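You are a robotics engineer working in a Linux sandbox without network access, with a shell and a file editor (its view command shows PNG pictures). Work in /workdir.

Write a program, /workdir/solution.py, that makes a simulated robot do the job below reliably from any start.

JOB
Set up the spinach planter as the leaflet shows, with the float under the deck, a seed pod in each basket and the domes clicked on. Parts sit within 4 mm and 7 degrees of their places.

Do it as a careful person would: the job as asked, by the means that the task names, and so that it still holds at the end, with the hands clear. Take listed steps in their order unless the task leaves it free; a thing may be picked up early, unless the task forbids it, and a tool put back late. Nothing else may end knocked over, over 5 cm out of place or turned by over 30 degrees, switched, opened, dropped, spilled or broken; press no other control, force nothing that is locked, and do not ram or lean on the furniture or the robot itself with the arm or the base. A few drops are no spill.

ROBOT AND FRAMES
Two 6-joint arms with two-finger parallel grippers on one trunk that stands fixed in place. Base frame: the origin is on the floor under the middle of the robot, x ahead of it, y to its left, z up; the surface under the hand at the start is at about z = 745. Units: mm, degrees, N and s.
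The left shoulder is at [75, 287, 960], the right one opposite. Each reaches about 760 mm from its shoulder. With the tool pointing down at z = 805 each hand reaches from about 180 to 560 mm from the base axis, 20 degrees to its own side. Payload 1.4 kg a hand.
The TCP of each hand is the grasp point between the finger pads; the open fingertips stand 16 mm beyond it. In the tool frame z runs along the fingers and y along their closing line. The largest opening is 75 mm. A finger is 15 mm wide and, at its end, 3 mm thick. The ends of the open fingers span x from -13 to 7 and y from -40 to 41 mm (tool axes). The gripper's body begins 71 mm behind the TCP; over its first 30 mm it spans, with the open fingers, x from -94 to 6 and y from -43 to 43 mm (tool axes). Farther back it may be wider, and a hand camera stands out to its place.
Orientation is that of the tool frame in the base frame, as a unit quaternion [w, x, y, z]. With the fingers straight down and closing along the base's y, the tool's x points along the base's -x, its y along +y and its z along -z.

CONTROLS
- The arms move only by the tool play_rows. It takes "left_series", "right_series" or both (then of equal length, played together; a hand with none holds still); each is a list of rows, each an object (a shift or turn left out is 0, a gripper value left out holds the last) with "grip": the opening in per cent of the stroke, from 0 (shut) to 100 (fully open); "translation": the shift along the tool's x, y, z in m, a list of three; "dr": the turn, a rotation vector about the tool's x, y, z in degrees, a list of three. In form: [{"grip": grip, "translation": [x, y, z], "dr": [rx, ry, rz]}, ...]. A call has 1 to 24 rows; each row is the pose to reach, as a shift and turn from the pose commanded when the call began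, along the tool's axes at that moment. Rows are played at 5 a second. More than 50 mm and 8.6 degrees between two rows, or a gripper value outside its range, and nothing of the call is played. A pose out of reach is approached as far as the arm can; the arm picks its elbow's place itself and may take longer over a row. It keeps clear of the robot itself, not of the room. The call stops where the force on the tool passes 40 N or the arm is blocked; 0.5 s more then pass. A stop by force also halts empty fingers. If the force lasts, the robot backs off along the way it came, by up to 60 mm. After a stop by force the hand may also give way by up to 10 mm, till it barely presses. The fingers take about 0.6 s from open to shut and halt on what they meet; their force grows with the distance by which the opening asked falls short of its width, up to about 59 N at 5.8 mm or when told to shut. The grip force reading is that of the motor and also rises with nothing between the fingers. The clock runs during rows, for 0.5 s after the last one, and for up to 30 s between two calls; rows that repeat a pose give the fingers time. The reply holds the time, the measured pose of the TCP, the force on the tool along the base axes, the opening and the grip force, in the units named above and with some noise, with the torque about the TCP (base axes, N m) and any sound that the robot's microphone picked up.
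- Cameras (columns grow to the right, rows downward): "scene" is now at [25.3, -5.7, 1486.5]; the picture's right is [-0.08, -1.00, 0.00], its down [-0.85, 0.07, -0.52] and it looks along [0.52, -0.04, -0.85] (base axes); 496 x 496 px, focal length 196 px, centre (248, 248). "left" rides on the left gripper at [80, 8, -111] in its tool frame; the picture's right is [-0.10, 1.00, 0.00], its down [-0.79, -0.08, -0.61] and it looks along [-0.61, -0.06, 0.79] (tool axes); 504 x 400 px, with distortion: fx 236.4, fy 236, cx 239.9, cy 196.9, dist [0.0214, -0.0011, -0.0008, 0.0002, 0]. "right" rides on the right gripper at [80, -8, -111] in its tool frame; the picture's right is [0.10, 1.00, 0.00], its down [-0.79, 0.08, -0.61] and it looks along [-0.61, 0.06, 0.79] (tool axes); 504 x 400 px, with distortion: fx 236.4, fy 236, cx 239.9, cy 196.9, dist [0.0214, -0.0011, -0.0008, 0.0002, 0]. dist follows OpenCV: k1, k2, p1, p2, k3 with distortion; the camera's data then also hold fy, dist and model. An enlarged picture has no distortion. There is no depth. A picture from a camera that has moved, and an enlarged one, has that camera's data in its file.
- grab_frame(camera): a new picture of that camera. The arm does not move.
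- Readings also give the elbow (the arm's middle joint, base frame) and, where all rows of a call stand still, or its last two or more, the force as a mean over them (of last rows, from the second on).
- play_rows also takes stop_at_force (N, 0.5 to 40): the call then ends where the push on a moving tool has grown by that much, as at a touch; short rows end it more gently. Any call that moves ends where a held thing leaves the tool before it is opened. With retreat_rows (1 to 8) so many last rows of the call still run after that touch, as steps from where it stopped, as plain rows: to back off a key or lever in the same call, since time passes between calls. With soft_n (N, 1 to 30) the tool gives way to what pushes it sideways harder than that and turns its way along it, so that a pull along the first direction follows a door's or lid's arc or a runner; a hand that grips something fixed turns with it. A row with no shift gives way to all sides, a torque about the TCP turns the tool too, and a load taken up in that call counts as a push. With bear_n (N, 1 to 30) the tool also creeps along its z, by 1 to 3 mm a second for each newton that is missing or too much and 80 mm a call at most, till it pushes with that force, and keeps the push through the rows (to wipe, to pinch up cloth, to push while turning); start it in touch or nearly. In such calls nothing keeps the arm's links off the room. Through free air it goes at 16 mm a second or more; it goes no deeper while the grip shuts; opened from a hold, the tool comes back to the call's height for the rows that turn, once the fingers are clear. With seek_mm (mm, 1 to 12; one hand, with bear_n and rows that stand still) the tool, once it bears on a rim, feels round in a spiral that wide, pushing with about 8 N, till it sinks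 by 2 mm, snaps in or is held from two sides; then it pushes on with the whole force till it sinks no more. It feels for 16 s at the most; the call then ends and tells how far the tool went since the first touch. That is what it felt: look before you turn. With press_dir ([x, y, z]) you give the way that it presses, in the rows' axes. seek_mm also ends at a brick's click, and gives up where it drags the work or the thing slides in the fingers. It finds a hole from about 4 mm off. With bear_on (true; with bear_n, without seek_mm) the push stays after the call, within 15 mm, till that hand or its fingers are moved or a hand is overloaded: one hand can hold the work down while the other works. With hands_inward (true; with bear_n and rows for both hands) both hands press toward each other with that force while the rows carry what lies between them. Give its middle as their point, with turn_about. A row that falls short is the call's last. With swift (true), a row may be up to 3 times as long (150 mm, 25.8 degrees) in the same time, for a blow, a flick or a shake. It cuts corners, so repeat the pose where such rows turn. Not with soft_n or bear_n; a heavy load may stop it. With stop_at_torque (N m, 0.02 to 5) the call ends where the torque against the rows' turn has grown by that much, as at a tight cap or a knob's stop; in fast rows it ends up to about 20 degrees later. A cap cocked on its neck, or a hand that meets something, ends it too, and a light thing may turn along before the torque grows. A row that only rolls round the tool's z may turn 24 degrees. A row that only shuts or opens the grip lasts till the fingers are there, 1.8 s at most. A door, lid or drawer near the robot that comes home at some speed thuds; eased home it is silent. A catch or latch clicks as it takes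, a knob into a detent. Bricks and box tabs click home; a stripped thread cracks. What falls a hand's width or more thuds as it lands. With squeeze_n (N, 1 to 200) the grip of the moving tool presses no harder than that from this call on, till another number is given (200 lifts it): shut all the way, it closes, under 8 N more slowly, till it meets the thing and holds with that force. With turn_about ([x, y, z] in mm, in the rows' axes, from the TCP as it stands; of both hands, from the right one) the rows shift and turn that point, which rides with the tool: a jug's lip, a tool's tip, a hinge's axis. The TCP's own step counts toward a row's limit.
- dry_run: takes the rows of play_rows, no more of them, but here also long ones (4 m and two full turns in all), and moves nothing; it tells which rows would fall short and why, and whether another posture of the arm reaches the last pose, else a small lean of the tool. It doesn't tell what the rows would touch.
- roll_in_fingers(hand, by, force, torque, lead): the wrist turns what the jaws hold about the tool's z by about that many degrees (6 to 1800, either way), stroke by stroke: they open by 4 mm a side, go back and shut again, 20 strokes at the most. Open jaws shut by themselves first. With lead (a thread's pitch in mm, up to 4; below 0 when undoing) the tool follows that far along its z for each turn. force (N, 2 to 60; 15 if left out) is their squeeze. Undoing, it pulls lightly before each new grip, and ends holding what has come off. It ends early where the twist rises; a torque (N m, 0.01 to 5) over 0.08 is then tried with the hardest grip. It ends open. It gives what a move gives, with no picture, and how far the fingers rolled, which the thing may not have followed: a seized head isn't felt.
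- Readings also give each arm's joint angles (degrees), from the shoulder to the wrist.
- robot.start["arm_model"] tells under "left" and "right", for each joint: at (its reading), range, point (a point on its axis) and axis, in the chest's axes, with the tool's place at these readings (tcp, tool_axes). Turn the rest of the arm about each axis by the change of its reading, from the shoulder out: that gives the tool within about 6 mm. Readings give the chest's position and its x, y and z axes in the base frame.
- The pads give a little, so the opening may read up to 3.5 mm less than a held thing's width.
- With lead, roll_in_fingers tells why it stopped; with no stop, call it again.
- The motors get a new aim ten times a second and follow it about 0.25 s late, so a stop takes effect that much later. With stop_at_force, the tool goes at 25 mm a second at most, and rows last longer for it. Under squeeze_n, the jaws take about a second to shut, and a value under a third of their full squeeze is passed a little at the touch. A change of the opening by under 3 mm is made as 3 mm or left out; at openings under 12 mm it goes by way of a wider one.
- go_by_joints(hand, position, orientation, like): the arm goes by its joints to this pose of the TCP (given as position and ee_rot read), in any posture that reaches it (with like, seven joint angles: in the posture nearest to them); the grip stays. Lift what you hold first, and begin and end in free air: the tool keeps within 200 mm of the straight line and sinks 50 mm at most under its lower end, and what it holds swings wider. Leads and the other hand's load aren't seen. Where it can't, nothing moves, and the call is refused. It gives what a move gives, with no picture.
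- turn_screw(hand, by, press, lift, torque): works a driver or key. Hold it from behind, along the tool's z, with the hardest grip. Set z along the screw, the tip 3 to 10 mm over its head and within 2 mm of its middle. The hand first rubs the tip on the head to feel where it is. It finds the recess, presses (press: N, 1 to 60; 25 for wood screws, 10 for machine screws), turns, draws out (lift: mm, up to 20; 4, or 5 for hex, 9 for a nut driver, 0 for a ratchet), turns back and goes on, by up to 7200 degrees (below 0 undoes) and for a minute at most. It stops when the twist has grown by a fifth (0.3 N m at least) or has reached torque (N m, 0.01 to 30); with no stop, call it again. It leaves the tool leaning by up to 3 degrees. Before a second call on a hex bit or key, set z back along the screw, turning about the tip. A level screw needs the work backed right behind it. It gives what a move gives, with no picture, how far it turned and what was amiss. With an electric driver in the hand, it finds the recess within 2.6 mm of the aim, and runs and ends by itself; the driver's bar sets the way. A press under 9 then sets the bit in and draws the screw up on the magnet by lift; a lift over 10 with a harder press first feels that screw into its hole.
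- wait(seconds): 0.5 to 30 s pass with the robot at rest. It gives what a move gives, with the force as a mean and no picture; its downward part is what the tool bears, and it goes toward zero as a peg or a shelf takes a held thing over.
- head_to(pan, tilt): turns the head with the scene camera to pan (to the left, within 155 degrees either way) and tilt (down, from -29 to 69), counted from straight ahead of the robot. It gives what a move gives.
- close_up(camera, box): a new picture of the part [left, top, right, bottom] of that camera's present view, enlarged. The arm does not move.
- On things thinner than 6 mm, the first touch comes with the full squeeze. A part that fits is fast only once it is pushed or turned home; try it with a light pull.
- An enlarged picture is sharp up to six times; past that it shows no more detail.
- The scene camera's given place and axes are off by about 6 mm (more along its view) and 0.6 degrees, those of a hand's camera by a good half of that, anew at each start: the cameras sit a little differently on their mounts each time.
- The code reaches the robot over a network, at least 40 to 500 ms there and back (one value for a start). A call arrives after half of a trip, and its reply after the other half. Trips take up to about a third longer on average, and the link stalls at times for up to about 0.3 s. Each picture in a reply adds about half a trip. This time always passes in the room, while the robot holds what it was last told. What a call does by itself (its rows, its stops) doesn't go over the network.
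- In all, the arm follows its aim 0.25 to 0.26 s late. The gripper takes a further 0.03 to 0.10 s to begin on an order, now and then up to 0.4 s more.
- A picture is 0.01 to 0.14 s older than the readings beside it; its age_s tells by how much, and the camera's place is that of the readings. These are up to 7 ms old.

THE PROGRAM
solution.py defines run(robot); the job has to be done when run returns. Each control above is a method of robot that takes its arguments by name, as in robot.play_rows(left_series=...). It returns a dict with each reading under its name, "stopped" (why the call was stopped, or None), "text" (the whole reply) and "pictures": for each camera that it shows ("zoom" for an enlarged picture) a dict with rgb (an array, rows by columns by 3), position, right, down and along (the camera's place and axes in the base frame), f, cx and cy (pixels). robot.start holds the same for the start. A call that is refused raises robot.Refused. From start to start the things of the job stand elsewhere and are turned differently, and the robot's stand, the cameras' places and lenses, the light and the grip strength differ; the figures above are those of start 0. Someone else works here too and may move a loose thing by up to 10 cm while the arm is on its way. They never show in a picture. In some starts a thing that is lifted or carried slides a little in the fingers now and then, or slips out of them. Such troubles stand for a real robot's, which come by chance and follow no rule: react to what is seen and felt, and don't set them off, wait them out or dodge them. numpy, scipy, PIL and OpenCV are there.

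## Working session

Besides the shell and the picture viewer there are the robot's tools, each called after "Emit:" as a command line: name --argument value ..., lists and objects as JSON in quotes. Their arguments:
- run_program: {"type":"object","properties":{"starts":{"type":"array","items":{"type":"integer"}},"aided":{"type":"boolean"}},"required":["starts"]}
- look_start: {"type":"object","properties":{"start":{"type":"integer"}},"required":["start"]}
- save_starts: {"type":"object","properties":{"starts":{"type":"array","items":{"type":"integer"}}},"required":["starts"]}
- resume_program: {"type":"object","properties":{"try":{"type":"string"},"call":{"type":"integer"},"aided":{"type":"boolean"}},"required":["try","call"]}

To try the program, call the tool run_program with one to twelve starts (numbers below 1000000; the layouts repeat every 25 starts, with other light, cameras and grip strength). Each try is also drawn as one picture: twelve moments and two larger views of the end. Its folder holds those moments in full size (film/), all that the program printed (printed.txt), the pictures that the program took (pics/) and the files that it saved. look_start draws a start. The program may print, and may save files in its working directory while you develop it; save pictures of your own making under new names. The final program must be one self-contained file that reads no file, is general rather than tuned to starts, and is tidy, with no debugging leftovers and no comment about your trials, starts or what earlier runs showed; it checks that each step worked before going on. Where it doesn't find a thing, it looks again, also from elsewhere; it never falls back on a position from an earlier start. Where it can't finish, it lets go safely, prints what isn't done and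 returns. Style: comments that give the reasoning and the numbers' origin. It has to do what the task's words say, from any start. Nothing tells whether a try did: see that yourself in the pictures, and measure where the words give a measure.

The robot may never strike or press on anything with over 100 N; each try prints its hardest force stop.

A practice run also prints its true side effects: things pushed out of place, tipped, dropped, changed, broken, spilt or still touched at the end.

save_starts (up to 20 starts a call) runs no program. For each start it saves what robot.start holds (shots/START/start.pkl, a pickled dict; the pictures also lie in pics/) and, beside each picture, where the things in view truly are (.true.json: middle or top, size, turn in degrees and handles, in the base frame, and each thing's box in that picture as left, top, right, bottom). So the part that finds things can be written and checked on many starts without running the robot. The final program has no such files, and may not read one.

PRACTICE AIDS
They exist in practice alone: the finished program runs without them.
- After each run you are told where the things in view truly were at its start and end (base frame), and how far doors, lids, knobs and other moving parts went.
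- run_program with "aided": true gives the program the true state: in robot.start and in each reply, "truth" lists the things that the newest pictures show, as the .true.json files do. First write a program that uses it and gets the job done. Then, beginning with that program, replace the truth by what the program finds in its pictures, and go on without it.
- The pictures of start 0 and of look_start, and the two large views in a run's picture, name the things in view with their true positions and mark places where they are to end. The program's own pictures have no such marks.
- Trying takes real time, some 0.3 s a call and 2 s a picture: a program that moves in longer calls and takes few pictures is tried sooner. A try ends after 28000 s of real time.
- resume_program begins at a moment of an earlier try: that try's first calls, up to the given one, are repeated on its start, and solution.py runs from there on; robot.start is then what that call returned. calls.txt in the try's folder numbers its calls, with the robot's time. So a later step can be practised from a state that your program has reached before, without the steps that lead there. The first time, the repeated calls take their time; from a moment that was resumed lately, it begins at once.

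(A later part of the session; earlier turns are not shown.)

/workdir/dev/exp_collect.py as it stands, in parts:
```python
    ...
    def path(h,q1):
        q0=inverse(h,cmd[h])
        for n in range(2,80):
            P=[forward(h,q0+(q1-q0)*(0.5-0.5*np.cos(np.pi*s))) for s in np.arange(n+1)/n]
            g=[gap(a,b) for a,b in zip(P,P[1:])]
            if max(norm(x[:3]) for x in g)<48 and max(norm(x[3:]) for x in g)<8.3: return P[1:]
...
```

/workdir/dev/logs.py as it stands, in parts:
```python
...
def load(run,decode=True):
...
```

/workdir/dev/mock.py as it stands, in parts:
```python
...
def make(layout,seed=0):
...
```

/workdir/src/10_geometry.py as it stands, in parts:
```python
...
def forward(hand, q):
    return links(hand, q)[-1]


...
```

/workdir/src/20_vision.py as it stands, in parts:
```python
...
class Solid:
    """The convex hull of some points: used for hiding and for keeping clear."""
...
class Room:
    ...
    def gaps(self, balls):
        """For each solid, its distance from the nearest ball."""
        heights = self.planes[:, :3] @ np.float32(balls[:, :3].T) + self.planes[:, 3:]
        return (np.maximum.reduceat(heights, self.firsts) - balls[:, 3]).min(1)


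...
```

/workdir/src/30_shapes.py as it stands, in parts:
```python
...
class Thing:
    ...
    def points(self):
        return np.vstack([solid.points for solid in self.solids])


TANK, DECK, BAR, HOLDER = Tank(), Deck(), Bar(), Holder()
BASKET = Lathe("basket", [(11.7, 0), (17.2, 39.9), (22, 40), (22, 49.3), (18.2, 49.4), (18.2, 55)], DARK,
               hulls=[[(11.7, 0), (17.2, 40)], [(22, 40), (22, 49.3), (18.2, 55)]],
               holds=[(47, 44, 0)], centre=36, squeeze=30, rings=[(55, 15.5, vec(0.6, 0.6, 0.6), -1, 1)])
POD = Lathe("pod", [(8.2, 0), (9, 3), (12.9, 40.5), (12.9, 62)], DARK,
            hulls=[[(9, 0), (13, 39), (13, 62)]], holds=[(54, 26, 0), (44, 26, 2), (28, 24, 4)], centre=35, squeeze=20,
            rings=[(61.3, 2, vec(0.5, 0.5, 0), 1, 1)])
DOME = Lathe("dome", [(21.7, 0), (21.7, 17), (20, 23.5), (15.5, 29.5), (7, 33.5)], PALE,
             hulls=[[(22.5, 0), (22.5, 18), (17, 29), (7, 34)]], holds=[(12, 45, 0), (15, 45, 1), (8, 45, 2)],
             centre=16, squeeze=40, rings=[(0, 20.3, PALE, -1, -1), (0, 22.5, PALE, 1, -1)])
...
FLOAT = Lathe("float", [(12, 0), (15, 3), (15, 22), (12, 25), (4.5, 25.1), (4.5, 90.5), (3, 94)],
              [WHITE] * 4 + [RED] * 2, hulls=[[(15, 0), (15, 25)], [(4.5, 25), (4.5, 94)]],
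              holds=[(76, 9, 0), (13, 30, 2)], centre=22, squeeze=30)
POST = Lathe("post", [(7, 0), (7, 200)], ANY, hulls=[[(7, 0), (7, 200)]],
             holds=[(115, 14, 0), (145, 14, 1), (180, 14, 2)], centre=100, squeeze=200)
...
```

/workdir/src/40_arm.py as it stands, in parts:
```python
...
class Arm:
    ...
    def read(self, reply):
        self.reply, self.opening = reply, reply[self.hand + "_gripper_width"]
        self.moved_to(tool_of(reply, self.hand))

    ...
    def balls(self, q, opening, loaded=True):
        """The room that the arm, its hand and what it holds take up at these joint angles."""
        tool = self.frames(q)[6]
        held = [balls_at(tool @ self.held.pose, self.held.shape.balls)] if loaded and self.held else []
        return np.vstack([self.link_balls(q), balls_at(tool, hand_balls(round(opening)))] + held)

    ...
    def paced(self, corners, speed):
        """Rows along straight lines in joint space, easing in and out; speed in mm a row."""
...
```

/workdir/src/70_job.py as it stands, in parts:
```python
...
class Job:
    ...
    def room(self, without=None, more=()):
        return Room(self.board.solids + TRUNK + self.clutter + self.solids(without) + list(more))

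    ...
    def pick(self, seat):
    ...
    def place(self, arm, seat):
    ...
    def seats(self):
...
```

```bash
cd /workdir && cat src/70_job.py; cat dev/harness.py; cat build.sh resume.sh
```

```text
# ---------------------------------------------------------------------------
# The job
# ---------------------------------------------------------------------------
FLOOR_Z, LEDGE_Z, BASKET_Z, POD_Z = 4.0, 62.0, 38.5, 42.0  # where the parts' undersides end, in the tank


class Job:
    def __init__(self, robot):
        self.robot = robot
        self.arms = {hand: Arm(robot, hand) for hand in HANDS}
        self.loose = []   # the parts that wait on the bench
        self.fitted = []  # the parts in the planter, with poses in the tank's frame

    # -- the room -----------------------------------------------------------
    def assembly(self, tank=None):
        tank = self.tank if tank is None else tank
        return placed(TANK, tank) + [solid.at(tank) for thing in self.fitted for solid in thing.solids]

    def solids(self, without=None):
        things = [thing for thing in self.loose + [self.holder] if thing is not without]
        return self.assembly() + [solid for thing in things for solid in thing.solids]

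    def room(self, without=None, more=()):
        return Room(self.board.solids + TRUNK + self.clutter + self.solids(without) + list(more))

    def travel(self, arm, goal, opening=None, margin=22, park_other=True):
        """Take an arm to these joint angles by a clear route, the other arm out of the way."""
        other = self.arms[OTHER[arm.hand]]
        if park_other:
            self.park(other)
        if not arm.aim_known:
            arm.take_aim()
        room = self.room(more=other.solids())
        way = route(arm, goal, max(opening or 0, arm.opening), room, margin)
        arm.follow(arm.paced(way, 30 if arm.held else 40), opening)

    def park(self, arm):
        if abs(arm.q - PARK[arm.hand]).max() > 3:
            self.travel(arm, PARK[arm.hand], margin=35, park_other=False)

    # -- getting to know the scene ------------------------------------------
    def prepare(self):
        for arm in self.arms.values():
            arm.follow(arm.paced([arm.q, PARK[arm.hand]], 40))
        self.head = head = Head(self.robot)
        view = head.look(corners((250, -380, BOARD_Z), (650, 330, 830)))
        fit = find_long_part(view, TANK, TANK_HEIGHT, BOARD_Z, range(-12, 13, 3))
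        view = head.look(apply(fit.pose, corners((-50, -185, 0), (240, 185, 70))))
        fit = Fit(view, TANK, fit.pose, spread((20, 20, 8), (0.6, 0.6, 4)))
        self.tank = level(fit.pose, BOARD_Z)
        head.anchor(fit.pose, self.tank)
        view.pose = head.correction @ view.given
        view.blockers = placed(TANK, self.tank)
        for shape, height, foot in ((DECK, DECK_THICKNESS, BOARD_Z + 10), (BAR, 38, BOARD_Z)):
            fit = find_long_part(view, shape, height, foot, range(-9, 10, 3))
            fit = Fit(view, shape, level(fit.pose, foot), spread((20, 20, 0.5), (0.1, 0.1, 4)))
            self.loose.append(Thing(shape, fit.pose))
            note(shape.name, fit.support, fit.count, fit.pose[:3, 3])  # dev
        dev_frame(self)  # dev
        views = self.wide_views()
        self.board = Board(views, self.tank)
        fit = find_holder(views[2], self.tank)
        self.holder = Thing(HOLDER, level(fit.pose, BOARD_Z))
        self.loose += [Thing(POST, self.holder.pose @ T) for T in HOLDER.holes]
        note("holder", fit.support, fit.count, fit.pose[:3, 3], "tank", self.tank[:3, 3])  # dev
        self.clutter = []
        self.survey(views, first=True)
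        for arm in self.arms.values():
            self.calibrate(arm)

    def wide_views(self):
        return [self.head.look(corners((180, low, BENCH_Z), (720, low + 560, 800))) for low in (180, -280, -740)]

    def survey(self, views=None, first=False):
        """List the small parts on the bench anew, with the scene camera."""
        for arm in self.arms.values():
            self.park(arm)
        self.loose = [thing for thing in self.loose if thing.shape in (DECK, BAR, POST)]
        known, found, clutter = self.solids(), [], []
        for view in views or self.wide_views():
            view.blockers = known
            search = Search(view, self.board, known + self.clutter)
            clutter += search.clutter() if first else []
            found += search.all()
        self.clutter += clutter
        for shape, T, quality in sorted(found, key=lambda f: -f[2]):
            thing = Thing(shape, T)
            if quality > 0.63 and all(norm(thing.middle - other.middle) > 22 for other in self.loose):
                self.loose.append(thing)
                note("survey", round(quality, 2), off_truth(shape, T))  # dev

    def calibrate(self, arm):
        """Look at the tank from the postures that tell most about the arm's errors, and fit those."""
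        deck = next(thing for thing in self.loose if thing.shape is DECK)
        both = Group([(TANK, np.eye(4)), (DECK, inv(self.tank) @ deck.pose)])
        middle, room, postures = apply(self.tank, (40, 0, 50)), self.room(), []
        for roll, side, lean, distance in product((-100, -50, 0, 50, 100), (-30, 0, 30), (-40, -20, 0, 20), (260, 340)):
            R = turn(Z * heading(middle - BASE[arm.hand])) @ turn(vec(side, lean, 0)) @ tool_axes(roll)
            q = inverse(arm.hand, pose(middle - R @ (arm.mount[:3, 3] + distance * unit(vec(-0.25, 0, 1))), R))
            if slack(q) > 3 and room.gaps(arm.balls(q, 75)).min() > 45:
                postures.append((q, arm.sensitivity(q, arm.camera(q), self.tank)[0] / vec(0.6, 0.6, 0.6, 0.15, 0.15, 0.15)[:, None]))
        while len(arm.sightings) < 7 and postures:
            gains = [np.linalg.slogdet(np.eye(6) + J @ arm.covariance @ J.T)[1] - 0.004 * abs(q - arm.q).max() for q, J in postures]
            self.travel(arm, postures.pop(int(np.argmax(gains)))[0], margin=45)
            view, starts = arm.look(), [self.tank]
            if len(arm.sightings) < 3:
                rolled = [pose(view.eye, turn(view.pose[:3, 2] * roll)) @ shifted(self.tank, -view.eye) for roll in range(-8, 9, 2)]
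                starts = [T for T, _ in sorted((slide(view, both, T, 40, 2) for T in rolled), key=lambda s: -s[1])[:3]]
            prior = np.linalg.inv(4 * arm.doubt(view.angles, self.tank))
            fit = max((Fit(view, both, self.tank, prior, T, (8, 6, 4, 2.5, 2, 2)) for T in starts), key=lambda f: f.count)
            note("calib", arm.hand, fit.count, round(fit.support, 2), gap(self.tank, fit.pose))  # dev
            if fit.support > 0.7:
                arm.learn(view, fit, self.tank)
        note(arm.errors)  # dev

    # -- looking with a hand ------------------------------------------------
    def find_again(self, arm, thing):
        """The part as the hand camera shows it now."""
        shape = thing.shape
        if shape in (DECK, BAR, POST):
            view = arm.look()
            view.blockers = self.solids(without=thing)
            prior = spread((8, 8, 1.5), (0.3, 0.3, 2)) if shape is not POST else spread((1.5, 1.5, 1), (2, 2, 1))
            fit = Fit(view, shape, thing.pose, prior, reaches=(8, 6, 4, 2.5, 2))
            keep("again", view, shape, fit.pose, arm)  # dev
            note("again", shape.name, round(fit.support, 2), fit.count, gap(thing.pose, fit.pose), off_truth(shape, fit.pose))  # dev
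            if fit.support < 0.5:
                raise Trouble(f"the {shape.name} is not where it was seen")
            return Thing(shape, fit.pose)
        view = arm.look(thing.middle + corners((-60, -60, 0), (60, 60, 1)), 0)
        view.blockers = self.assembly() + [s for t in self.loose + [self.holder] if t.shape in (DECK, BAR, POST, HOLDER) for s in t.solids]
        found = Search(view, self.board, view.blockers + self.clutter).all()
        found = [(Thing(s, T), quality) for s, T, quality in found if s is shape]
        found = [f for f in found if norm(f[0].middle - thing.middle) < 25]
        keep("again", view, shape, found[0][0].pose if found else thing.pose, arm)  # dev
        if not found:
            raise Trouble(f"the {shape.name} is not where it was seen")
        note("again", round(found[0][1], 2), found[0][0].middle - thing.middle, off_truth(shape, found[0][0].pose))  # dev
        return found[0][0]

    def still_there(self, arm, thing):
        """A last look from close by, as someone may have moved the part."""
        view = arm.look(thing.points if thing.shape not in (DECK, BAR, POST) else None)
        view.blockers = self.solids(without=thing)
        fit = Fit(view, thing.shape, thing.pose, spread(1.5, 1.5 if thing.shape is not POST else 0.5), reaches=(8, 5, 3, 2))
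        keep("close", view, thing.shape, fit.pose, arm)  # dev
        note("close", round(fit.support, 2), fit.count, round(fit.surprise, 1), gap(thing.pose, fit.pose), off_truth(thing.shape, fit.pose))  # dev
        if fit.support < 0.45:
            raise Trouble(f"the {thing.shape.name} is no longer under the hand")

    def see_held(self, arm, view, slip=1.0):
        """Refit the held part's pose in the fingers, which fix it sideways but let it slide and swing."""
        expected, fingers = arm.tool @ arm.held.pose, view.fingers
        prior = spread_about(arm.tool @ pose(PAD), expected, (1.5 * slip, 0.7, 1.5 * slip), (1, 3 * slip, 1))
        view.blockers, view.fingers = [], fingers + (self.solids() if arm.held.shape is not DECK else [])
        fit = Fit(view, arm.held.shape, expected, prior, reaches=(10, 6, 4, 2.5, 2))
        view.fingers = fingers
        keep("held", view, arm.held.shape, fit.pose, arm)  # dev
        note("held", round(fit.support, 2), fit.count, round(fit.surprise, 1), gap(arm.held.pose, inv(arm.tool) @ fit.pose), off_truth(arm.held.shape, fit.pose))  # dev
        if fit.support > 0.5:
            arm.held = Thing(arm.held.shape, inv(arm.tool) @ fit.pose)

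    def see_tank(self, arm, view, hidden=()):
        """The tank's pose as this arm sees it from its present posture."""
        plain = [thing for thing in self.fitted if thing.shape in (DECK, BASKET)]
        view.blockers = [s.at(self.tank) for thing in self.fitted + list(hidden) if thing not in plain for s in thing.solids]
        view.blockers += placed(arm.held.shape, arm.tool @ arm.held.pose) if arm.held else []
        prior = np.linalg.inv(2 * arm.doubt(view.angles, self.tank) + np.diag(vec(2, 2, 0, 0, 0, 0.5) ** 2))
        fit = Fit(view, Group([(TANK, np.eye(4))] + [(t.shape, t.pose) for t in plain]), self.tank, prior, reaches=(8, 6, 4, 2.5, 2))
        keep("tank", view, TANK, fit.pose, arm)  # dev
        note("tank", round(fit.support, 2), fit.count, round(fit.surprise, 1), gap(self.tank, fit.pose))  # dev
        return fit.pose if fit.support > 0.5 else self.tank

    # -- handling -----------------------------------------------------------
    def plan(self, seat, things, arms):
        """The best (arm, thing, grasp, stance) for bringing one of these things to a seat."""
        grasps, best, limit = grasps_of(seat.shape), None, np.inf
        places = {hand: placing(arm, seat, self.tank @ seat.pose, grasps, self.room()) for hand, arm in self.arms.items()}
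        picks = [(arm, thing, picking(arm, thing, grasps, self.room(without=thing))) for arm in arms for thing in things]
        for arm, thing, pick in picks:
            limit, i = best_grasp(pick, places[arm.hand], limit)
            if i is not None:
                best = arm, thing, grasps[i], pick.best(i)
        # A part that lies the wrong way up for both hands is passed from one to the other.
        for arm, thing, pick in picks if isinstance(seat.shape, Lathe) and limit > 14 else ():
            own = np.array([g.cost for g in grasps]) / 2 + 8
            order = [i for i in np.argsort(own + pick.bounds.min(1))[:30] if own[i] + pick.best(i).cost < limit]
            for i in sorted(order, key=lambda i: own[i] + pick.best(i).cost)[:4]:
                for cost, _ in second_grasps(grasps[i], places[OTHER[arm.hand]])[:1]:
                    if own[i] + pick.best(i).cost + cost < limit:
                        limit, best = own[i] + pick.best(i).cost + cost, (arm, thing, grasps[i], pick.best(i))
        if best is None:
            raise Trouble(f"no way to bring a {seat.shape.name} to its place")
        note("plan", best[0].hand, round(limit, 1), best[1].middle, "tilt", round(angle(best[1].pose[:3, 2], Z)), "q", best[0].roughly(best[3].tool).round(), best[3].opening, "hold", apply(best[2].pose, PAD), round(angle(best[2].pose[:3, 2], -Z)))  # dev
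        return best

    def pick(self, seat):
        shape = seat.shape
        arm, thing, grasp, stance = self.plan(seat, [t for t in self.loose if t.shape is shape], self.arms.values())
        self.travel(arm, arm.solve(backed(stance.tool, STANDOFF)), stance.opening)
        self.loose[self.loose.index(thing)] = thing = self.find_again(arm, thing)
        arm, thing, grasp, stance = self.plan(seat, [thing], [arm])
        step = gap(arm.tool, backed(stance.tool, STANDOFF))
        if norm(step[:3]) > 15 or norm(step[3:]) > 15:
            self.travel(arm, arm.solve(backed(stance.tool, STANDOFF)), stance.opening)
        arm.glide(backed(stance.tool, STANDOFF - 10), backed(stance.tool, 32), grip=stance.opening)
        self.still_there(arm, thing)
        arm.glide(stance.tool, speed=8)
        arm.settle(stance.tool, PAD, vec(2, 2, 1.5, 2, 2, 2 if shape not in (DECK, BAR) else 1), 3)
        tool = arm.tool  # dev
        self.close_on(arm, shape, grasp, stance.tool)
        note("grip", gap(stance.tool, tool), "width", arm.opening, arm.reply[arm.hand + "_gripper_force"], "moved", gap(tool, arm.tool))  # dev
        self.loose.remove(thing)
        arm.glide(shifted(stance.tool, (50 if shape is POST else 20) * Z), speed=8)
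        note("lift", arm.aim - arm.load - arm.angles, arm.reply[arm.hand + "_force"])  # dev
        self.see_held(arm, arm.look(apply(arm.tool, arm.held.points)))
        return arm

    def close_on(self, arm, shape, grasp, tool):
        """Shut the fingers on a part for which `tool` was the right pose; they centre it sideways."""
        arm.grip(0, squeeze_n=shape.squeeze)
        if not -5 < arm.opening - grasp.width < 4:
            raise Trouble(f"the fingers closed to {arm.opening:.0f} mm on the {shape.name}")
        off = apply(inv(arm.tool) @ tool, PAD) - PAD
        arm.held = Thing(shape, shifted(inv(grasp.pose), off * (1, 0, 1)))

    def stance_for(self, arm, seat, tank):
        """The tool's pose with the held part seated, and the height and opening at which to let go."""
        stance = placing(arm, seat, tank @ seat.pose, [Grasp(inv(arm.held.pose), arm.opening + 1, 0)], self.room()).best(0)
        if stance.tool is None:
            return None
        drop = apply(inv(tank @ seat.pose) @ stance.tool @ arm.held.pose, 0 * Z)[2]
        return shifted(stance.tool, -drop * Z), drop, stance.opening

    def hand_over(self, giver, seat):
        """Pass the held part to the other hand, over the board behind the tank."""
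        taker, shape = self.arms[OTHER[giver.hand]], seat.shape
        place = placing(taker, seat, self.tank @ seat.pose, grasps_of(shape), self.room())
        first = Grasp(inv(giver.held.pose), giver.opening, 0)
        tool, grasp = meeting(giver, taker, second_grasps(first, place), self.room(), apply(self.tank, (110, 0, 180)))
        self.travel(giver, giver.solve(tool))
        self.see_held(giver, giver.look(apply(giver.tool, giver.held.points)))
        tool = giver.tool @ giver.held.pose @ grasp.pose
        note("meet", tool[:3, 3], giver.q, taker.solve(tool), "hold", apply(grasp.pose, PAD), round(angle(grasp.pose[:3, 2], -Z)))  # dev
        self.travel(taker, taker.solve(backed(tool, STANDOFF)), grasp.width + 18, park_other=False)
        keep("meet", taker.look(), shape, giver.tool @ giver.held.pose, taker)  # dev
        taker.glide(backed(tool, 30), tool, speed=8)
        taker.settle(tool, PAD, vec(2, 2, 2, 3, 3, 3), 3)
        self.close_on(taker, shape, grasp, tool)
        note("taken", taker.opening, gap(tool, taker.tool))  # dev
        giver.held = None
        giver.grip(first.width + 14)
        giver.glide(backed(giver.tool, 50))
        self.travel(giver, PARK[giver.hand], park_other=False)
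        return taker

    def lookout(self, arm, seat, seated):
        """A posture beside the seat from which the held part shows against wood, and the tank too."""
        options, room, assembly = [], self.room(), self.assembly()
        for aside, up in product((60, 80, 105, -60, -80, 0), (15, 35)):
            tool = shifted(seated, aside * self.tank[:3, 0] + (seat.entry + up) * Z)
            q = arm.roughly(tool)
            if slack(q) > 2 and room.gaps(arm.balls(q, arm.opening)).min() > 10:
                eye, points = apply(tool, arm.mount[:3, 3]), apply(tool @ arm.held.pose, arm.held.shape.balls[:, :3])
                behind = np.any([solid.hides(eye, 3 * points - 2 * eye) for solid in assembly], 0).mean()
                options.append((4 * behind + abs(aside) / 100 + 0.5 * (aside < 0) + up / 50 + strain(q) / 2, tool))
        return arm.solve(min(options, key=lambda o: o[0])[1] if options else shifted(seated, (seat.entry + 15) * Z))

    def place(self, arm, seat):
        shape = seat.shape
        if self.stance_for(arm, seat, self.tank) is None and isinstance(shape, Lathe):
            arm, slip = self.hand_over(arm, seat), 2.0
        else:
            slip = 1.0
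        self.travel(arm, self.lookout(arm, seat, self.stance_for(arm, seat, self.tank)[0]))
        view = arm.look()
        self.see_held(arm, view, slip)
        tank = self.see_tank(arm, view)
        seated, drop, opening = self.stance_for(arm, seat, tank)
        tip = arm.held.pose[:3, 3]
        tolerance = vec(seat.play / 2, seat.play / 2, 2, 1, 1, 0.3 if shape in (DECK, BAR) else 5)
        note("place", "q", arm.q.round(), "drop", round(drop, 1), "open", opening)  # dev
        above = shifted(seated, (seat.entry + 15) * Z)
        if norm(gap(arm.tool, above)[3:]) > 20:
            self.travel(arm, arm.solve(above))
        stages = {FLOAT: (16,), DECK: (seat.entry + 4, TANK_HEIGHT - LEDGE_Z + 3)}.get(shape, (seat.entry + 4,))
        for way, height in zip(([above], []), stages):
            arm.glide(*way, shifted(seated, height * Z), speed=10)
            arm.settle(shifted(seated, height * Z), tip, tolerance)
            note("at", height, gap(shifted(seated, height * Z) @ pose(tip), arm.tool @ pose(tip)))  # dev
        if shape in (POST, BAR):  # dev
            v = arm.look(); keep("entry", v, shape, arm.tool @ arm.held.pose, arm); note(off_truth(shape, arm.tool @ arm.held.pose))  # dev
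            keep("head", self.head.look(apply(self.tank, corners((-50, -185, 0), (50, 185, 290)))), shape, arm.tool @ arm.held.pose)  # dev
        arm.glide(shifted(seated, drop * Z), speed=6)
        note("in", gap(shifted(seated, drop * Z) @ pose(tip), arm.tool @ pose(tip)), arm.reply[arm.hand + "_force"])  # dev
        if shape in (DOME, POST, BAR):
            for force in (5, 10, 15, 20, 25, 30) if shape is DOME else (3, 6, 10, 15):
                arm.follow([arm.solve(shifted(seated, min(arm.tool[2, 3] - seated[2, 3] - 2, 0 if shape is not DOME else -2) * Z))], push=force)
                note("push", force, gap(seated @ pose(tip), arm.tool @ pose(tip)), arm.reply[arm.hand + "_force"])  # dev
                if "click" in arm.reply["text"]:
                    break
            arm.follow([arm.angles], rest=1)
        at = arm.tool
        arm.held = None
        arm.grip(opening)
        arm.glide(backed(at, STANDOFF))
        view = arm.look()
        tank = self.see_tank(arm, view, [Thing(shape, seat.pose)])
        view.blockers = self.assembly(tank)[len(TANK.solids):] + [s.at(tank) for s in TANK.walls]
        fit = Fit(view, shape, tank @ seat.pose, spread(2, 2), reaches=(8, 6, 4, 2.5, 2))
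        keep("placed", view, shape, fit.pose, arm)  # dev
        note("placed", round(fit.support, 2), fit.count, gap(tank @ seat.pose, fit.pose), "TRUE", in_tank(shape, fit.pose))  # dev
        self.fitted.append(Thing(shape, level(inv(tank) @ fit.pose, LEDGE_Z) if shape is DECK else seat.pose))
        self.tank = level(tank, BOARD_Z)

    def seats(self):
        yield Seat(FLOAT, pose((0, FLOAT_Y, FLOOR_Z)), TANK_HEIGHT - FLOOR_Z, 2.5, (2, 4, 7))
        yield Seat(DECK, pose((0, 0, LEDGE_Z)), FLOOR_Z + FLOAT.height - LEDGE_Z, 1.4, (2, 4, 6))
        deck = next((thing.pose for thing in self.fitted if thing.shape is DECK), pose())
        holes = [level(deck @ pose(y * Y), 0) for y in HOLES_Y]
        for T in holes[::-1]:
            yield Seat(BASKET, shifted(T, BASKET_Z * Z), LEDGE_Z + DECK_THICKNESS - BASKET_Z, 4, (3, 5, 7, 9))
        for T in holes[::-1]:
            yield Seat(POD, shifted(T, POD_Z * Z), BASKET_Z + BASKET.height - POD_Z, 4, (4, 7, 10, 13, 17, 22))
        for T in holes:
            yield Seat(DOME, shifted(T, (BASKET_Z + 46) * Z), 15, 2, (0,))
        for y in (SOCKET_Y, -SOCKET_Y):
            yield Seat(POST, pose((0, y, 20)), 50, 1.5, (0,))
        yield Seat(BAR, pose((0, 0, 205)), 20, 1.5, (0,))

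    def recover(self):
        for arm in self.arms.values():
            if abs(arm.q - PARK[arm.hand]).max() > 3:
                arm.held = None
                arm.grip(min(arm.opening + 20, 75))
                arm.glide(backed(arm.tool, 40))
        self.survey()


def run(robot):
    job = Job(robot)
    dev_start(job) or job.prepare()
    for k, seat in enumerate(job.seats()):
        if dev_skip(job, k, seat):  # dev
            continue  # dev
        for _ in range(3):
            try:
                job.place(job.pick(seat), seat)
                break
            except Trouble as trouble:
                print(trouble)
                job.recover()
    for arm in job.arms.values():
        job.park(arm)
    job.head.look(apply(job.tank, corners((-50, -185, 0), (50, 185, 260))))
    print("done")

# ---- development only: log every call for replay ----
import pickle as _pk, traceback as _tb
np.set_printoptions(precision=1, suppress=True, linewidth=220)
_NAMES = {'net basket': 'basket', 'spinach seed pod': 'pod', 'grow dome': 'dome', 'water float': 'float', 'lamp post': 'post',
          'planter deck': 'deck', 'grow light bar': 'light bar', 'planter tank': 'tank'}
_D = {}
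def _pack(r):
    r = dict(r)
    r['pictures'] = {c: dict(p, rgb=cv2.imencode('.png', p['rgb'], [cv2.IMWRITE_PNG_COMPRESSION, 1])[1]) for c, p in r.get('pictures', {}).items()}
    return r
class _Logged:
    def __init__(s, robot):
        s._r = robot; s.start = robot.start; s.Refused = robot.Refused
        if _STATE: s.start = dict(robot.start, pictures={h: robot.grab_frame(camera=h)['pictures'][h] for h in HANDS})
        s._f = open('log.pkl', 'wb'); _pk.dump(('start', {}, _pack(robot.start)), s._f); s.n = 0; s.truth = robot.start.get('truth')
    def __getattr__(s, name):
        f = getattr(s._r, name)
        def call(**k):
            s.n += 1
            try: r = f(**k)
            except s.Refused as e:
                _pk.dump((name, k, {'refused': str(e)}), s._f); s._f.flush(); raise
            if 'job' in _D: r['_aims'] = {h: (a.aim.copy(), a.load.copy()) for h, a in _D['job'].arms.items()}
            _pk.dump((name, k, _pack(r)), s._f); s._f.flush()
            s.truth = r.get('truth', s.truth)
            if dev_sound(r) or r.get('stopped'): note('HEARD', dev_sound(r), r.get('stopped'))
            return r
        return call
def dev_sound(r):
    return ' '.join(l for l in r.get('text', '').split('\n') if any(w in l.lower() for w in ('sound', 'click', 'thud', 'heard')))
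def note(*a):
    _D['out'].write('[%d] %s\n' % (_D['R'].n, ' '.join(str(x) for x in a))); _D['out'].flush()
def keep(tag, view, shape, T, arm=None):
    job = _D.get('job')
    _pk.dump(dict(n=_D['R'].n, tag=tag, pose=view.pose, shape=shape.name, T=T, tool=arm and arm.tool, opening=arm and arm.opening, M=_D.get('M'),
                  blockers=[(s.points, s.planes) for s in view.blockers], tank=job and job.tank, board=job and hasattr(job, 'board') and job.board.pose,
                  held=arm and arm.held and arm.held.pose, fitted=job and [(t.shape.name, t.pose) for t in job.fitted]), _D['keep']); _D['keep'].flush()
def _truths(name):
    return [t for t in _D['R'].truth or [] if _NAMES.get(t['name'], t['name']) == name or name in t['name']]
def dev_frame(job):
    _D['job'] = job
    d = _truths('deck')
    if d: _D['true_tank'] = pose(vec(d[0]['centre'][0] - 100, d[0]['centre'][1], 757)); _D['M'] = job.tank @ inv(_D['true_tank'])
def _nearest(shape, T):
    c = apply(T, (0, 0, {TANK: 35, DECK: 8, BAR: 19}.get(shape) or shape.height / 2))
    ts = _truths(shape.name)
    if not ts or 'M' not in _D: return None, c
    return min(ts, key=lambda t: norm(apply(_D['M'], t['centre']) - c)), c
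def off_truth(shape, T):
    t, c = _nearest(shape, T)
    head = '%s@%s tilt %.0f' % (shape.name, c.round(), angle(T[:3, 2], Z))
    return head if t is None else head + ' ERR %s true tilt %s' % (c - apply(_D['M'], t['centre']), t.get('tilt'))
def in_tank(shape, T):
    t, c = _nearest(shape, T)
    k = _truths('tank')
    return None if t is None else (vec(*t['centre']) - (vec(*k[0]['centre']) * (1, 1, 0) + 757 * Z if k else _D['true_tank'][:3, 3]), t.get('tilt'), t.get('turn'), k and k[0]['centre'])
_STATE = None
_ONLY = None
def dev_skip(job, k, seat):
    if _STATE and k < _D['k']: return True
    if _ONLY and not _ONLY(job, k, seat): return True
    th = lambda t: (t.shape.name, t.pose)
    st = dict(k=k, n=_D['R'].n, tank=job.tank, loose=[th(t) for t in job.loose], fitted=[th(t) for t in job.fitted], holder=job.holder.pose, board=job.board.pose,
              clutter=[s.points for s in job.clutter], M=_D.get('M'), true_tank=_D.get('true_tank'), correction=job.head.correction,
              arms={h: {n: getattr(a, n) for n in ('errors', 'covariance', 'aim', 'load', 'base_angle', 'mount', 'q')} for h, a in job.arms.items()})
    _pk.dump(st, open('state%02d.pkl' % k, 'wb'))
    note('=====', k, seat.shape.name)
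def dev_start(job):
    if not _STATE: return False
    import base64
    st = _pk.loads(base64.b64decode(_STATE)); S = {s.name: s for s in (DECK, BAR, BASKET, POD, DOME, FLOAT, POST)}
    _D.update(job=job, k=st['k'], M=st['M'], true_tank=st['true_tank'])
    job.tank = st['tank']; job.loose = [Thing(S[n], T) for n, T in st['loose']]; job.fitted = [Thing(S[n], T) for n, T in st['fitted']]
    job.holder = Thing(HOLDER, st['holder']); job.clutter = [Solid(p) for p in st['clutter']]
    job.board = Board.__new__(Board); job.board.pose = st['board']
    job.board.solids = [box((0, 2000), (-2000, 2000), (0, BENCH_Z)), box(*zip(-BOARD_HALF, BOARD_HALF), (-20, 0)).at(job.board.pose)]
    job.head = Head.__new__(Head); job.head.robot = job.robot; job.head.correction = st['correction']
    job.head.whole = View(job.robot.grab_frame(camera='scene')['pictures']['scene']); job.head.whole.pose = st['correction'] @ job.head.whole.given
    for h, a in job.arms.items(): a.__dict__.update(st['arms'][h])
    return True
_run = run
def run(robot):
    import builtins
    _D.update(out=open('out.txt', 'w'), keep=open('keep.pkl', 'wb'), R=_Logged(robot)); lines = []
    def _print(*a):
        lines.append(' '.join(str(x) for x in a)); note('PRINT', lines[-1])
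    globals()['print'] = _print
    try: _run(_D['R'])
    except Exception: _print(_tb.format_exc()[-500:])
    builtins.print('\n'.join(lines)[-600:])
#!/bin/bash
# build.sh exp.py  -> dev build with an experiment's run(); build.sh dev -> full program with log; build.sh final
cd /workdir
case $1 in
 final) cat src/*.py | grep -v '# dev$' > solution.py;;
 dev) cat src/*.py dev/harness.py > solution.py;;
 *) cat src/*.py dev/harness.py "$@" > solution.py;;
esac
python3 -m py_compile solution.py && wc -l solution.py; date
#!/bin/bash
# resume.sh RUN K [extra.py] -> dev build that goes on from checkpoint K of that run; prints the call number
cd /workdir
cat src/*.py dev/harness.py $3 > solution.py
python3 - <<P
import pickle,base64
b=open('runs/$1/state%02d.pkl'%$2,'rb').read(); print('call',pickle.loads(b)['n'])
open('solution.py','a').write('\n_STATE = %r\n'%base64.b64encode(b))
P
```

```bash
cd /workdir; ls runs/013_start0 runs/013_start0/film; cat dev/mock.py; cat dev/kept.py dev/base.py dev/logs.py dev/trace.py dev/only1.py
```

```text
runs/013_start0:
calls.txt
film
film.png
keep.pkl
log.pkl
out.txt
pics
printed.txt
solution.py
state00.pkl
state01.pkl
state02.pkl
state06.pkl
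state13.pkl

runs/013_start0/film:
00_0s.png
01_12s.png
02_33s.png
03_55s.png
04_71s.png
05_91s.png
06_116s.png
07_142s.png
08_174s.png
09_209s.png
10_254s.png
11_290s.png
exec(open('/workdir/dev/base.py').read())
import json,time
np.set_printoptions(precision=1,suppress=True,linewidth=200)
VERB=False
def note(*a):
    if VERB or a[0] in('plan','meet'): LOG.append(' '.join(str(x) for x in a))
def keep(*a): pass
def off_truth(*a): return ''
def in_tank(*a): return ''
def dev_sound(r): return ''
SH={'net basket':BASKET,'spinach seed pod':POD,'grow dome':DOME,'water float':FLOAT,'lamp post':POST,'planter deck':DECK,'grow light bar':BAR}
class Mock:
    class Refused(Exception): pass
    def __init__(s,layout):
        s.start=pickle.load(open(f'/workdir/shots/{layout}/start.pkl','rb')); s.T={h:tool_of(s.start,h) for h in HANDS}; s.w={h:75 for h in HANDS}; s.width=0; s.calls=0; s.rows=0
    def reply(s):
        r={'stopped':None,'text':'click'}; s.calls+=1
        for h in HANDS:
            x,y,z,w=Rotation.from_matrix(s.T[h][:3,:3]).as_quat()
            r.update({h+'_position':s.T[h][:3,3],h+'_ee_rot':[w,x,y,z],h+'_gripper_width':s.w[h],h+'_gripper_force':0,h+'_force':[0,0,0],h+'_joint angles':[0]*7})
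        return r
    def play_rows(s,**k):
        for h in HANDS:
            if h+'_series' in k:
                a=s.job.arms[h]; s.rows+=len(k[h+'_series']); row=k[h+'_series'][-1]
                s.T[h]=forward(h,np.clip(a.q,a.aim-a.load-FRICTION,a.aim-a.load+FRICTION))
                if 'grip' in row: s.w[h]=row['grip']*.75 or s.width
        return s.reply()
def layout_things(layout):
    out={}
    for f in glob.glob(f'/workdir/shots/{layout}/pics/*.true.json'):
        for t in json.load(open(f))['things']: out[(t['name'],tuple(t['centre']))]=t
    return list(out.values())
def make(layout,seed=0):
    rng=np.random.default_rng(seed); R=Mock(layout); job=Job(R); R.job=job; ts=layout_things(layout)
    d=[t for t in ts if t['name']=='planter deck'][0]; job.tank=pose((d['centre'][0]-100,d['centre'][1],757))
    job.board=Board.__new__(Board); job.board.pose=job.tank@pose((90,0,0))
    job.board.solids=[box((0,2000),(-2000,2000),(0,BENCH_Z)),box(*zip(-BOARD_HALF,BOARD_HALF),(-20,0)).at(job.board.pose)]
    job.clutter=[box((265,480),(-150,150),(-12,340)).at(job.tank)]
    job.holder=Thing(HOLDER,job.tank@pose((200,-285,0))); job.loose=[Thing(POST,job.holder.pose@T) for T in HOLDER.holes]
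    for t in ts:
        sh=SH.get(t['name'])
        if sh in (DECK,BAR): job.loose.append(Thing(sh,pose((t['centre'][0],t['centre'][1],t['foot_top_z'][0]))))
        elif sh not in (None,POST):
            Rm=turn(Z*(rng.uniform(0,360) if not 10<t['tilt']<30 else -90))@turn(Y*t['tilt']); T=pose(vec(*t['centre'])-Rm@(sh.height/2*Z),Rm)
            job.loose.append(Thing(sh,T))
    for h,a in job.arms.items(): a.follow([PARK[h]]); a.look=lambda *a,**k:type('V',(),{})()
    job.find_again=lambda arm,t:t; job.still_there=lambda *a:None; job.head=type('H',(),{'look':lambda *a:0})(); job.see_held=lambda *a,**k:None; job.see_tank=lambda *a,**k:job.tank
    return R,job
if __name__=='__main__':
  class Fit:
    def __init__(s,v,sh,T,*a,**k): s.pose=T; s.support=1; s.count=1
  for layout in map(int,sys.argv[1:]):
    R,job=make(layout); print('layout',layout,job.tank[:3,3])
    for seat in job.seats():
        LOG=[]; t0=time.time(); R.width={BASKET:43,POD:25,DOME:44,FLOAT:8,POST:13,DECK:56,BAR:47}[seat.shape]
        if not any(t.shape is seat.shape for t in job.loose): job.fitted.append(Thing(seat.shape,seat.pose)); continue
        try: job.place(job.pick(seat),seat); print('  ',seat.shape.name,LOG[1:],round(time.time()-t0,1))
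        except Trouble as e:
            print('  ',seat.shape.name,'TROUBLE',e,[(t.middle,round(angle(t.pose[:3,2],Z))) for t in job.loose if t.shape is seat.shape],LOG[-1:]); job.fitted.append(Thing(seat.shape,seat.pose))
            for a in job.arms.values(): a.held=None
    print(R.calls,R.rows)
exec(open('/workdir/dev/base.py').read())
SHAPES={s.name:s for s in (TANK,DECK,BAR,HOLDER,BASKET,POD,DOME,FLOAT,POST)}
NAMES={'net basket':'basket','spinach seed pod':'pod','grow dome':'dome','water float':'float','lamp post':'post','planter deck':'deck','grow light bar':'light bar'}
def kept(run,tags=None,shapes=None):
    L=load(run,False); K=[]
    with open(find(run).replace('log.pkl','keep.pkl'),'rb') as f:
        while True:
            try: k=pickle.load(f)
            except Exception: break
            if (tags and k['tag'] not in tags) or (shapes and k['shape'] not in shapes): continue
            n=k['n']
            while not L[n][2].get('pictures'): n-=1
            p=dict(list(L[n][2]['pictures'].values())[0]); p['rgb']=cv2.imdecode(p['rgb'],1)
            v=k['v']=View(p); v.pose=k['pose']; v.blockers=[Solid(*b) for b in k['blockers']]; k['shape']=SHAPES[k['shape']]; k['truth']=L[n][2].get('truth'); k['run']=run
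            if k['tool'] is not None: v.fingers=[s.at(k['tool']) for s in hand_solids(k['opening'])]
            K.append(k)
    return K
def true_centre(k,T=None):
    sh=k['shape']; T=k['T'] if T is None else T
    c=apply(T,(0,0,{TANK:35,DECK:8,BAR:19}.get(sh) or sh.height/2)); ts=[t for t in k['truth'] or [] if NAMES.get(t['name'])==sh.name]
    if not ts: return c*np.nan,np.nan
    t=min(ts,key=lambda t:norm(apply(k['M'],t['centre'])-c)); return c-apply(k['M'],t['centre']),t['tilt']
def tile(k,T=None,size=300,mm=110,mark=True):
    v=k['v']; T=k['T'] if T is None else T; c=apply(T,k['shape'].middle); s=size/(mm*v.scale(c))
    im=draw(v,[(k['shape'],T)] if mark else [],s); at=(v.project(c)+.5)*s
    im=cv2.getRectSubPix(im,(size,size),tuple(float(round(x)) for x in np.clip(at,0,v.size*s))); cv2.putText(im,'%s %d'%(k['tag'],k['n']),(2,12),0,0.45,(255,255,0)); return im
import sys,glob; sys.path.insert(0,'/workdir/dev')
from logs import *
for _f in sorted(glob.glob('/workdir/src/*.py')): exec(compile(open(_f).read(),_f,'exec'))
np.set_printoptions(precision=2,suppress=True,linewidth=200)
def rectify(v,origin,a,b,na,nb,s,grid=10):
    # picture of the plane origin + i*a + j*b ; s px per mm; centred
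    J,I=np.mgrid[0:int(nb*s),0:int(na*s)]
    P=origin+((I/s-na/2)[...,None])*a+((J/s-nb/2)[...,None])*b
    uv=v.project(P).astype(np.float32)
    im=cv2.remap(v.rgb,uv[...,0],uv[...,1],cv2.INTER_CUBIC)
    for k in range(-int(na/2/grid),int(na/2/grid)+1):
        x=int(round((k*grid+na/2)*s)); cv2.line(im,(x,0),(x,8),(0,255,255),1)
        if k%2==0: cv2.putText(im,str(k*grid),(x-10,20),0,0.35,(0,255,255))
    for k in range(-int(nb/2/grid),int(nb/2/grid)+1):
        y=int(round((k*grid+nb/2)*s)); cv2.line(im,(0,y),(8,y),(0,255,255),1); cv2.putText(im,str(k*grid),(10,y+4),0,0.35,(0,255,255))
    return im
def draw(v,items,scale=2,crop=None,found=True):
    im=cv2.resize(v.rgb,None,fx=scale,fy=scale,interpolation=cv2.INTER_CUBIC)
    allp=[]
    for shape,T in items:
        t=Trace(v,shape,T)
        if len(t.points)==0: continue
        off,f=t.search(2)
        for p,o,k in zip(t.pixels,off,f):
            c=(0,255,255) if k and abs(o)<1 else (255,0,255)
            cv2.circle(im,tuple(np.round(((p+0.5)*scale-0.5)*8).astype(int).tolist()),8,c,-1,cv2.LINE_AA,3)
        allp.append(t.pixels)
    if crop and allp:
        c=(np.vstack(allp).min(0)+np.vstack(allp).max(0))/2*scale
        im=cv2.getRectSubPix(im,(crop,crop),(float(round(c[0])),float(round(c[1]))))
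    return im
import pickle,cv2,glob,numpy as np
def find(run):
    f=glob.glob(f'/workdir/runs/{run}*/**/log.pkl',recursive=True); assert len(f)>=1,run; return sorted(f)[0]
def load(run,decode=True):
    out=[]
    with open(find(run),'rb') as f:
        while True:
            try: e=pickle.load(f)
            except Exception: break
            if decode:
                for p in e[2].get('pictures',{}).values(): p['rgb']=cv2.imdecode(p['rgb'],1)
            out.append(e)
    return out
def montage(ims,n,out,size=None):
    if size: ims=[cv2.resize(i,(size,int(size*i.shape[0]/i.shape[1])),interpolation=cv2.INTER_AREA if size<i.shape[1] else cv2.INTER_CUBIC) for i in ims]
    h=max(i.shape[0] for i in ims);w=max(i.shape[1] for i in ims)
    W=np.zeros((h*((len(ims)+n-1)//n),w*min(n,len(ims)),3),np.uint8)
    for k,i in enumerate(ims): W[h*(k//n):h*(k//n)+i.shape[0],w*(k%n):w*(k%n)+i.shape[1]]=i
    cv2.imwrite('/workdir/pics/'+out,W[:,:,::-1])
"""trace.py RUN FROM TO name... : changes of the true poses"""
import sys; sys.path.insert(0,'/workdir/dev')
from logs import *
L=load(sys.argv[1],False); a,b=int(sys.argv[2]),int(sys.argv[3]); seen={}
for i,(n,k,r) in enumerate(L):
    out=[]
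    for t in r.get('truth',[]):
        if any(w in t['name'] for w in sys.argv[4:]):
            key=(t['name'],tuple(t['centre']),t.get('tilt'))
            if key not in seen: out.append('%s %s t%s y%s'%(t['name'].split()[-1],[int(v) for v in t['centre']],t.get('tilt'),t.get('turn_deg',t.get('yaw'))))
            seen[key]=1
    if a<=i<=b and (out or r.get('stopped')): print(i,n,'%.1f'%r.get('clock',0),'; '.join(out),r.get('stopped') or '')
_ONLY = lambda job, k, seat: k in (0, 1, 2, 6, 13, 14, 15, 16)
```

View /workdir/start0/pics/000_scene.png

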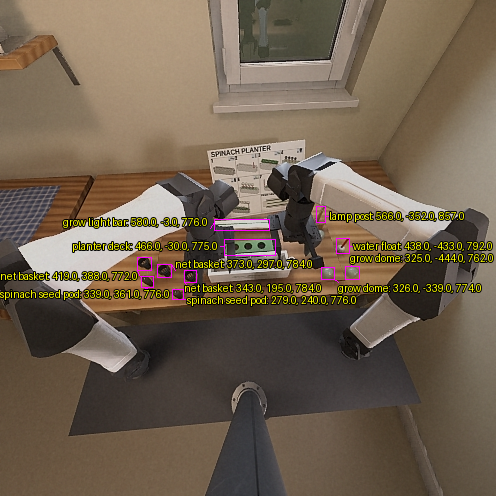

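```bash
cd /workdir && for r in 013_start0 013_start10 013_start3 013_start9; do echo == $r; python3 dev/trace.py $r 0 900 tank | cut -c1-150 | head -12; done
python3 - <<'P'
import json
t=json.load(open('/workdir/shots/0/pics/000_scene.true.json'))
print(t.keys()); print(t['things'][0]); print([x['name'] for x in t['things']])
P
cat > /tmp/r.py <<'P'
exec(open('/workdir/dev/mock.py').read().split("if __name__")[0])
st=pickle.load(open('/workdir/runs/013_start9/state01.pkl','rb'))
S={s.name:s for s in (DECK,BAR,BASKET,POD,DOME,FLOAT,POST)}
R,job=make(9); job.tank=st['tank']; job.loose=[Thing(S[n],T) for n,T in st['loose']]; job.fitted=[Thing(S[n],T) for n,T in st['fitted']]
job.clutter=[Solid(p) for p in st['clutter']]; print([(c.points.min(0),c.points.max(0)) for c in job.clutter]); print(job.tank[:3,3])
_route=route
def route(arm,goal,opening,room,margin):
    w=_route(arm,goal,opening,room,margin)
    g=[room.gaps(arm.balls(q,opening)) for q in arm.paced([arm.angles,goal],15)]
    print(arm.hand,len(w),[forward(arm.hand,q)[:3,3].round() for q in w],[(int(x.argmin()),int(x.min())) for x in g][::2]); return w
LOG=[]; seat=list(job.seats())[1]; R.width=56
class Fit:
    def __init__(s,v,sh,T,*a,**k): s.pose=T; s.support=1; s.count=1
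job.place(job.pick(seat),seat)
P
python3 /tmp/r.py 2>&1 | cut -c1-420
```

```text
== 013_start0
71 play_rows 150.6  stopped in row 5 (right hand): the held thing left the tool; the commanded pose is now the measured one
== 013_start10
== 013_start3
156 play_rows 309.3  stopped in row 2 (right hand): the arm was blocked; the commanded pose is now the measured one
186 play_rows 357.9  stopped in row 2 (right hand): the arm was blocked (hand on something outside); the commanded pose is now the measured one
235 play_rows 448.1  stopped in row 3 (right hand): the arm was blocked; the commanded pose is now the measured one
267 play_rows 500.4  stopped in row 2 (right hand): the arm was blocked (hand on something outside); the commanded pose is now the measured one
== 013_start9
dict_keys(['time_s', 'things'])
{'name': 'water float', 'centre': [438.0, -433.0, 792.0], 'size': [30.0, 30.0, 94.0], 'yaw': 54.0, 'tilt': 0, 'foot_top_z': [745.0, 839.0], 'box': [336, 238, 349, 253]}
['water float', 'planter deck', 'net basket', 'spinach seed pod', 'net basket', 'spinach seed pod', 'net basket', 'spinach seed pod', 'net basket', 'spinach seed pod', 'lamp post', 'lamp post', 'grow light bar', 'grow dome', 'grow dome', 'grow dome']
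[(array([548.3, 877.4, 745. ]), array([1024.8, 1160. , 1095. ])), (array([ 710.6, -450.7,  745. ]), array([ 989. ,   55.2, 1095. ])), (array([ 730.5, -480.3,  745. ]), array([1091.6, -150.4, 1095. ])), (array([  396.3, -1327. ,   745. ]), array([1078.9, -910.5, 1095. ])), (array([ 678.4, -742.4,  745. ]), array([ 890.6, -555.1,  785. ]))]
[425.1 -95.8 757. ]
right 4 [array([  79., -514., 1043.]), array([  79., -514., 1043.]), array([ 526., -110.,  860.]), array([ 526., -110.,  860.])] [(4, 70), (4, 71), (4, 72), (4, 73), (4, 72), (4, 72), (4, 71), (4, 69), (4, 67), (4, 65), (4, 63), (4, 60), (4, 57), (4, 54), (4, 51), (4, 47), (4, 43), (4, 39), (4, 35), (4, 31), (4, 27), (4, 23), (4, 26), (4, 30), (4, 34), (10, 36), (10, 26), (10, 18)]
right 4 [array([526., -97., 811.]), array([ 512., -103.,  881.]), array([345., -98., 922.]), array([345., -98., 892.])] [(10, 13), (10, 8), (10, 0), (10, -2), (10, 6), (14, -3), (14, -4), (14, 0), (14, 5), (14, 9), (14, 23), (14, 40)]
```

```bash
cd /workdir && sed -i "s/t.get('turn_deg',t.get('yaw'))/t.get('yaw')/" dev/trace.py && for r in 013_start0 013_start10 013_start3 013_start9; do echo == $r; python3 dev/trace.py $r 85 900 deck | cut -c1-110 | tail -7; done; python3 - <<'P'
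import sys; sys.path.insert(0,'/workdir/dev')
from logs import *
L=load('013_start9',False)
print(L[60][2]['text'][:900])
P
```

```text
== 013_start0
== 013_start10
== 013_start3
256 play_rows 487.6 deck [414, 70, 827] t0 y-90.0 
261 play_rows 492.4 deck [414, 70, 827] t1 y-90.0 
264 play_rows 496.6 deck [411, 71, 829] t3 y-90.0 
265 play_rows 497.7 deck [408, 71, 830] t5 y-90.0 
267 play_rows 500.4  stopped in row 2 (right hand): the arm was blocked (hand on something outside); the comma
268 play_rows 501.7 deck [405, 71, 832] t7 y-90.0 
269 play_rows 503.7 deck [416, 71, 827] t0 y-90.0 
== 013_start9
97 play_rows 210.9 deck [418, -87, 847] t8 y-89.0 
101 play_rows 214.0 deck [418, -86, 847] t8 y-89.0 
119 play_rows 241.4 deck [420, -81, 847] t8 y-88.0 
120 play_rows 243.6 deck [430, -79, 843] t23 y-85.0 
121 play_rows 244.6 deck [430, -82, 832] t39 y-83.0 
122 play_rows 246.7 deck [425, -84, 821] t53 y-85.0 
188 play_rows 361.1 deck [418, -31, 824] t54 y-81.0 
clock: 143.3
left_position: [527.3, 31.6, 1020.7]
left_ee_rot: [0.436, 0.665, 0.471, -0.382]
left_force: [-2.8, 0.6, -0.2]
left_wrist_torque: [0.02, 0.0, 0.02]
left_gripper_width: 26.9
left_gripper_force: 0.1
left_joint angles: [14.8, 45.6, 0.0, 49.4, 60.9, 21.0, -77.8]
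left_elbow: [262.0, 247.0, 1144.9]
right_position: [517.3, -71.4, 952.4]
right_ee_rot: [0.599, -0.494, 0.599, 0.194]
right_force: [-1.0, -0.8, 0.3]
right_wrist_torque: [0.01, 0.03, 0.01]
right_gripper_width: 28.7
right_gripper_force: 27.8
right_joint angles: [16.5, 20.1, 0.0, 123.3, -37.8, 50.1, -31.7]
right_elbow: [165.9, -267.9, 1208.1]
left joints allow a turn about the tool's z of: [40.0, -30.0]
chest position: [0.2, 0.3, 960.2]
chest axes: [[1.0, 0.0, 0.0], [0.0, 1.0, 0.0], [0.0, 0.0, 1.0]]
head pan, tilt: [0.0, 57.9]
```

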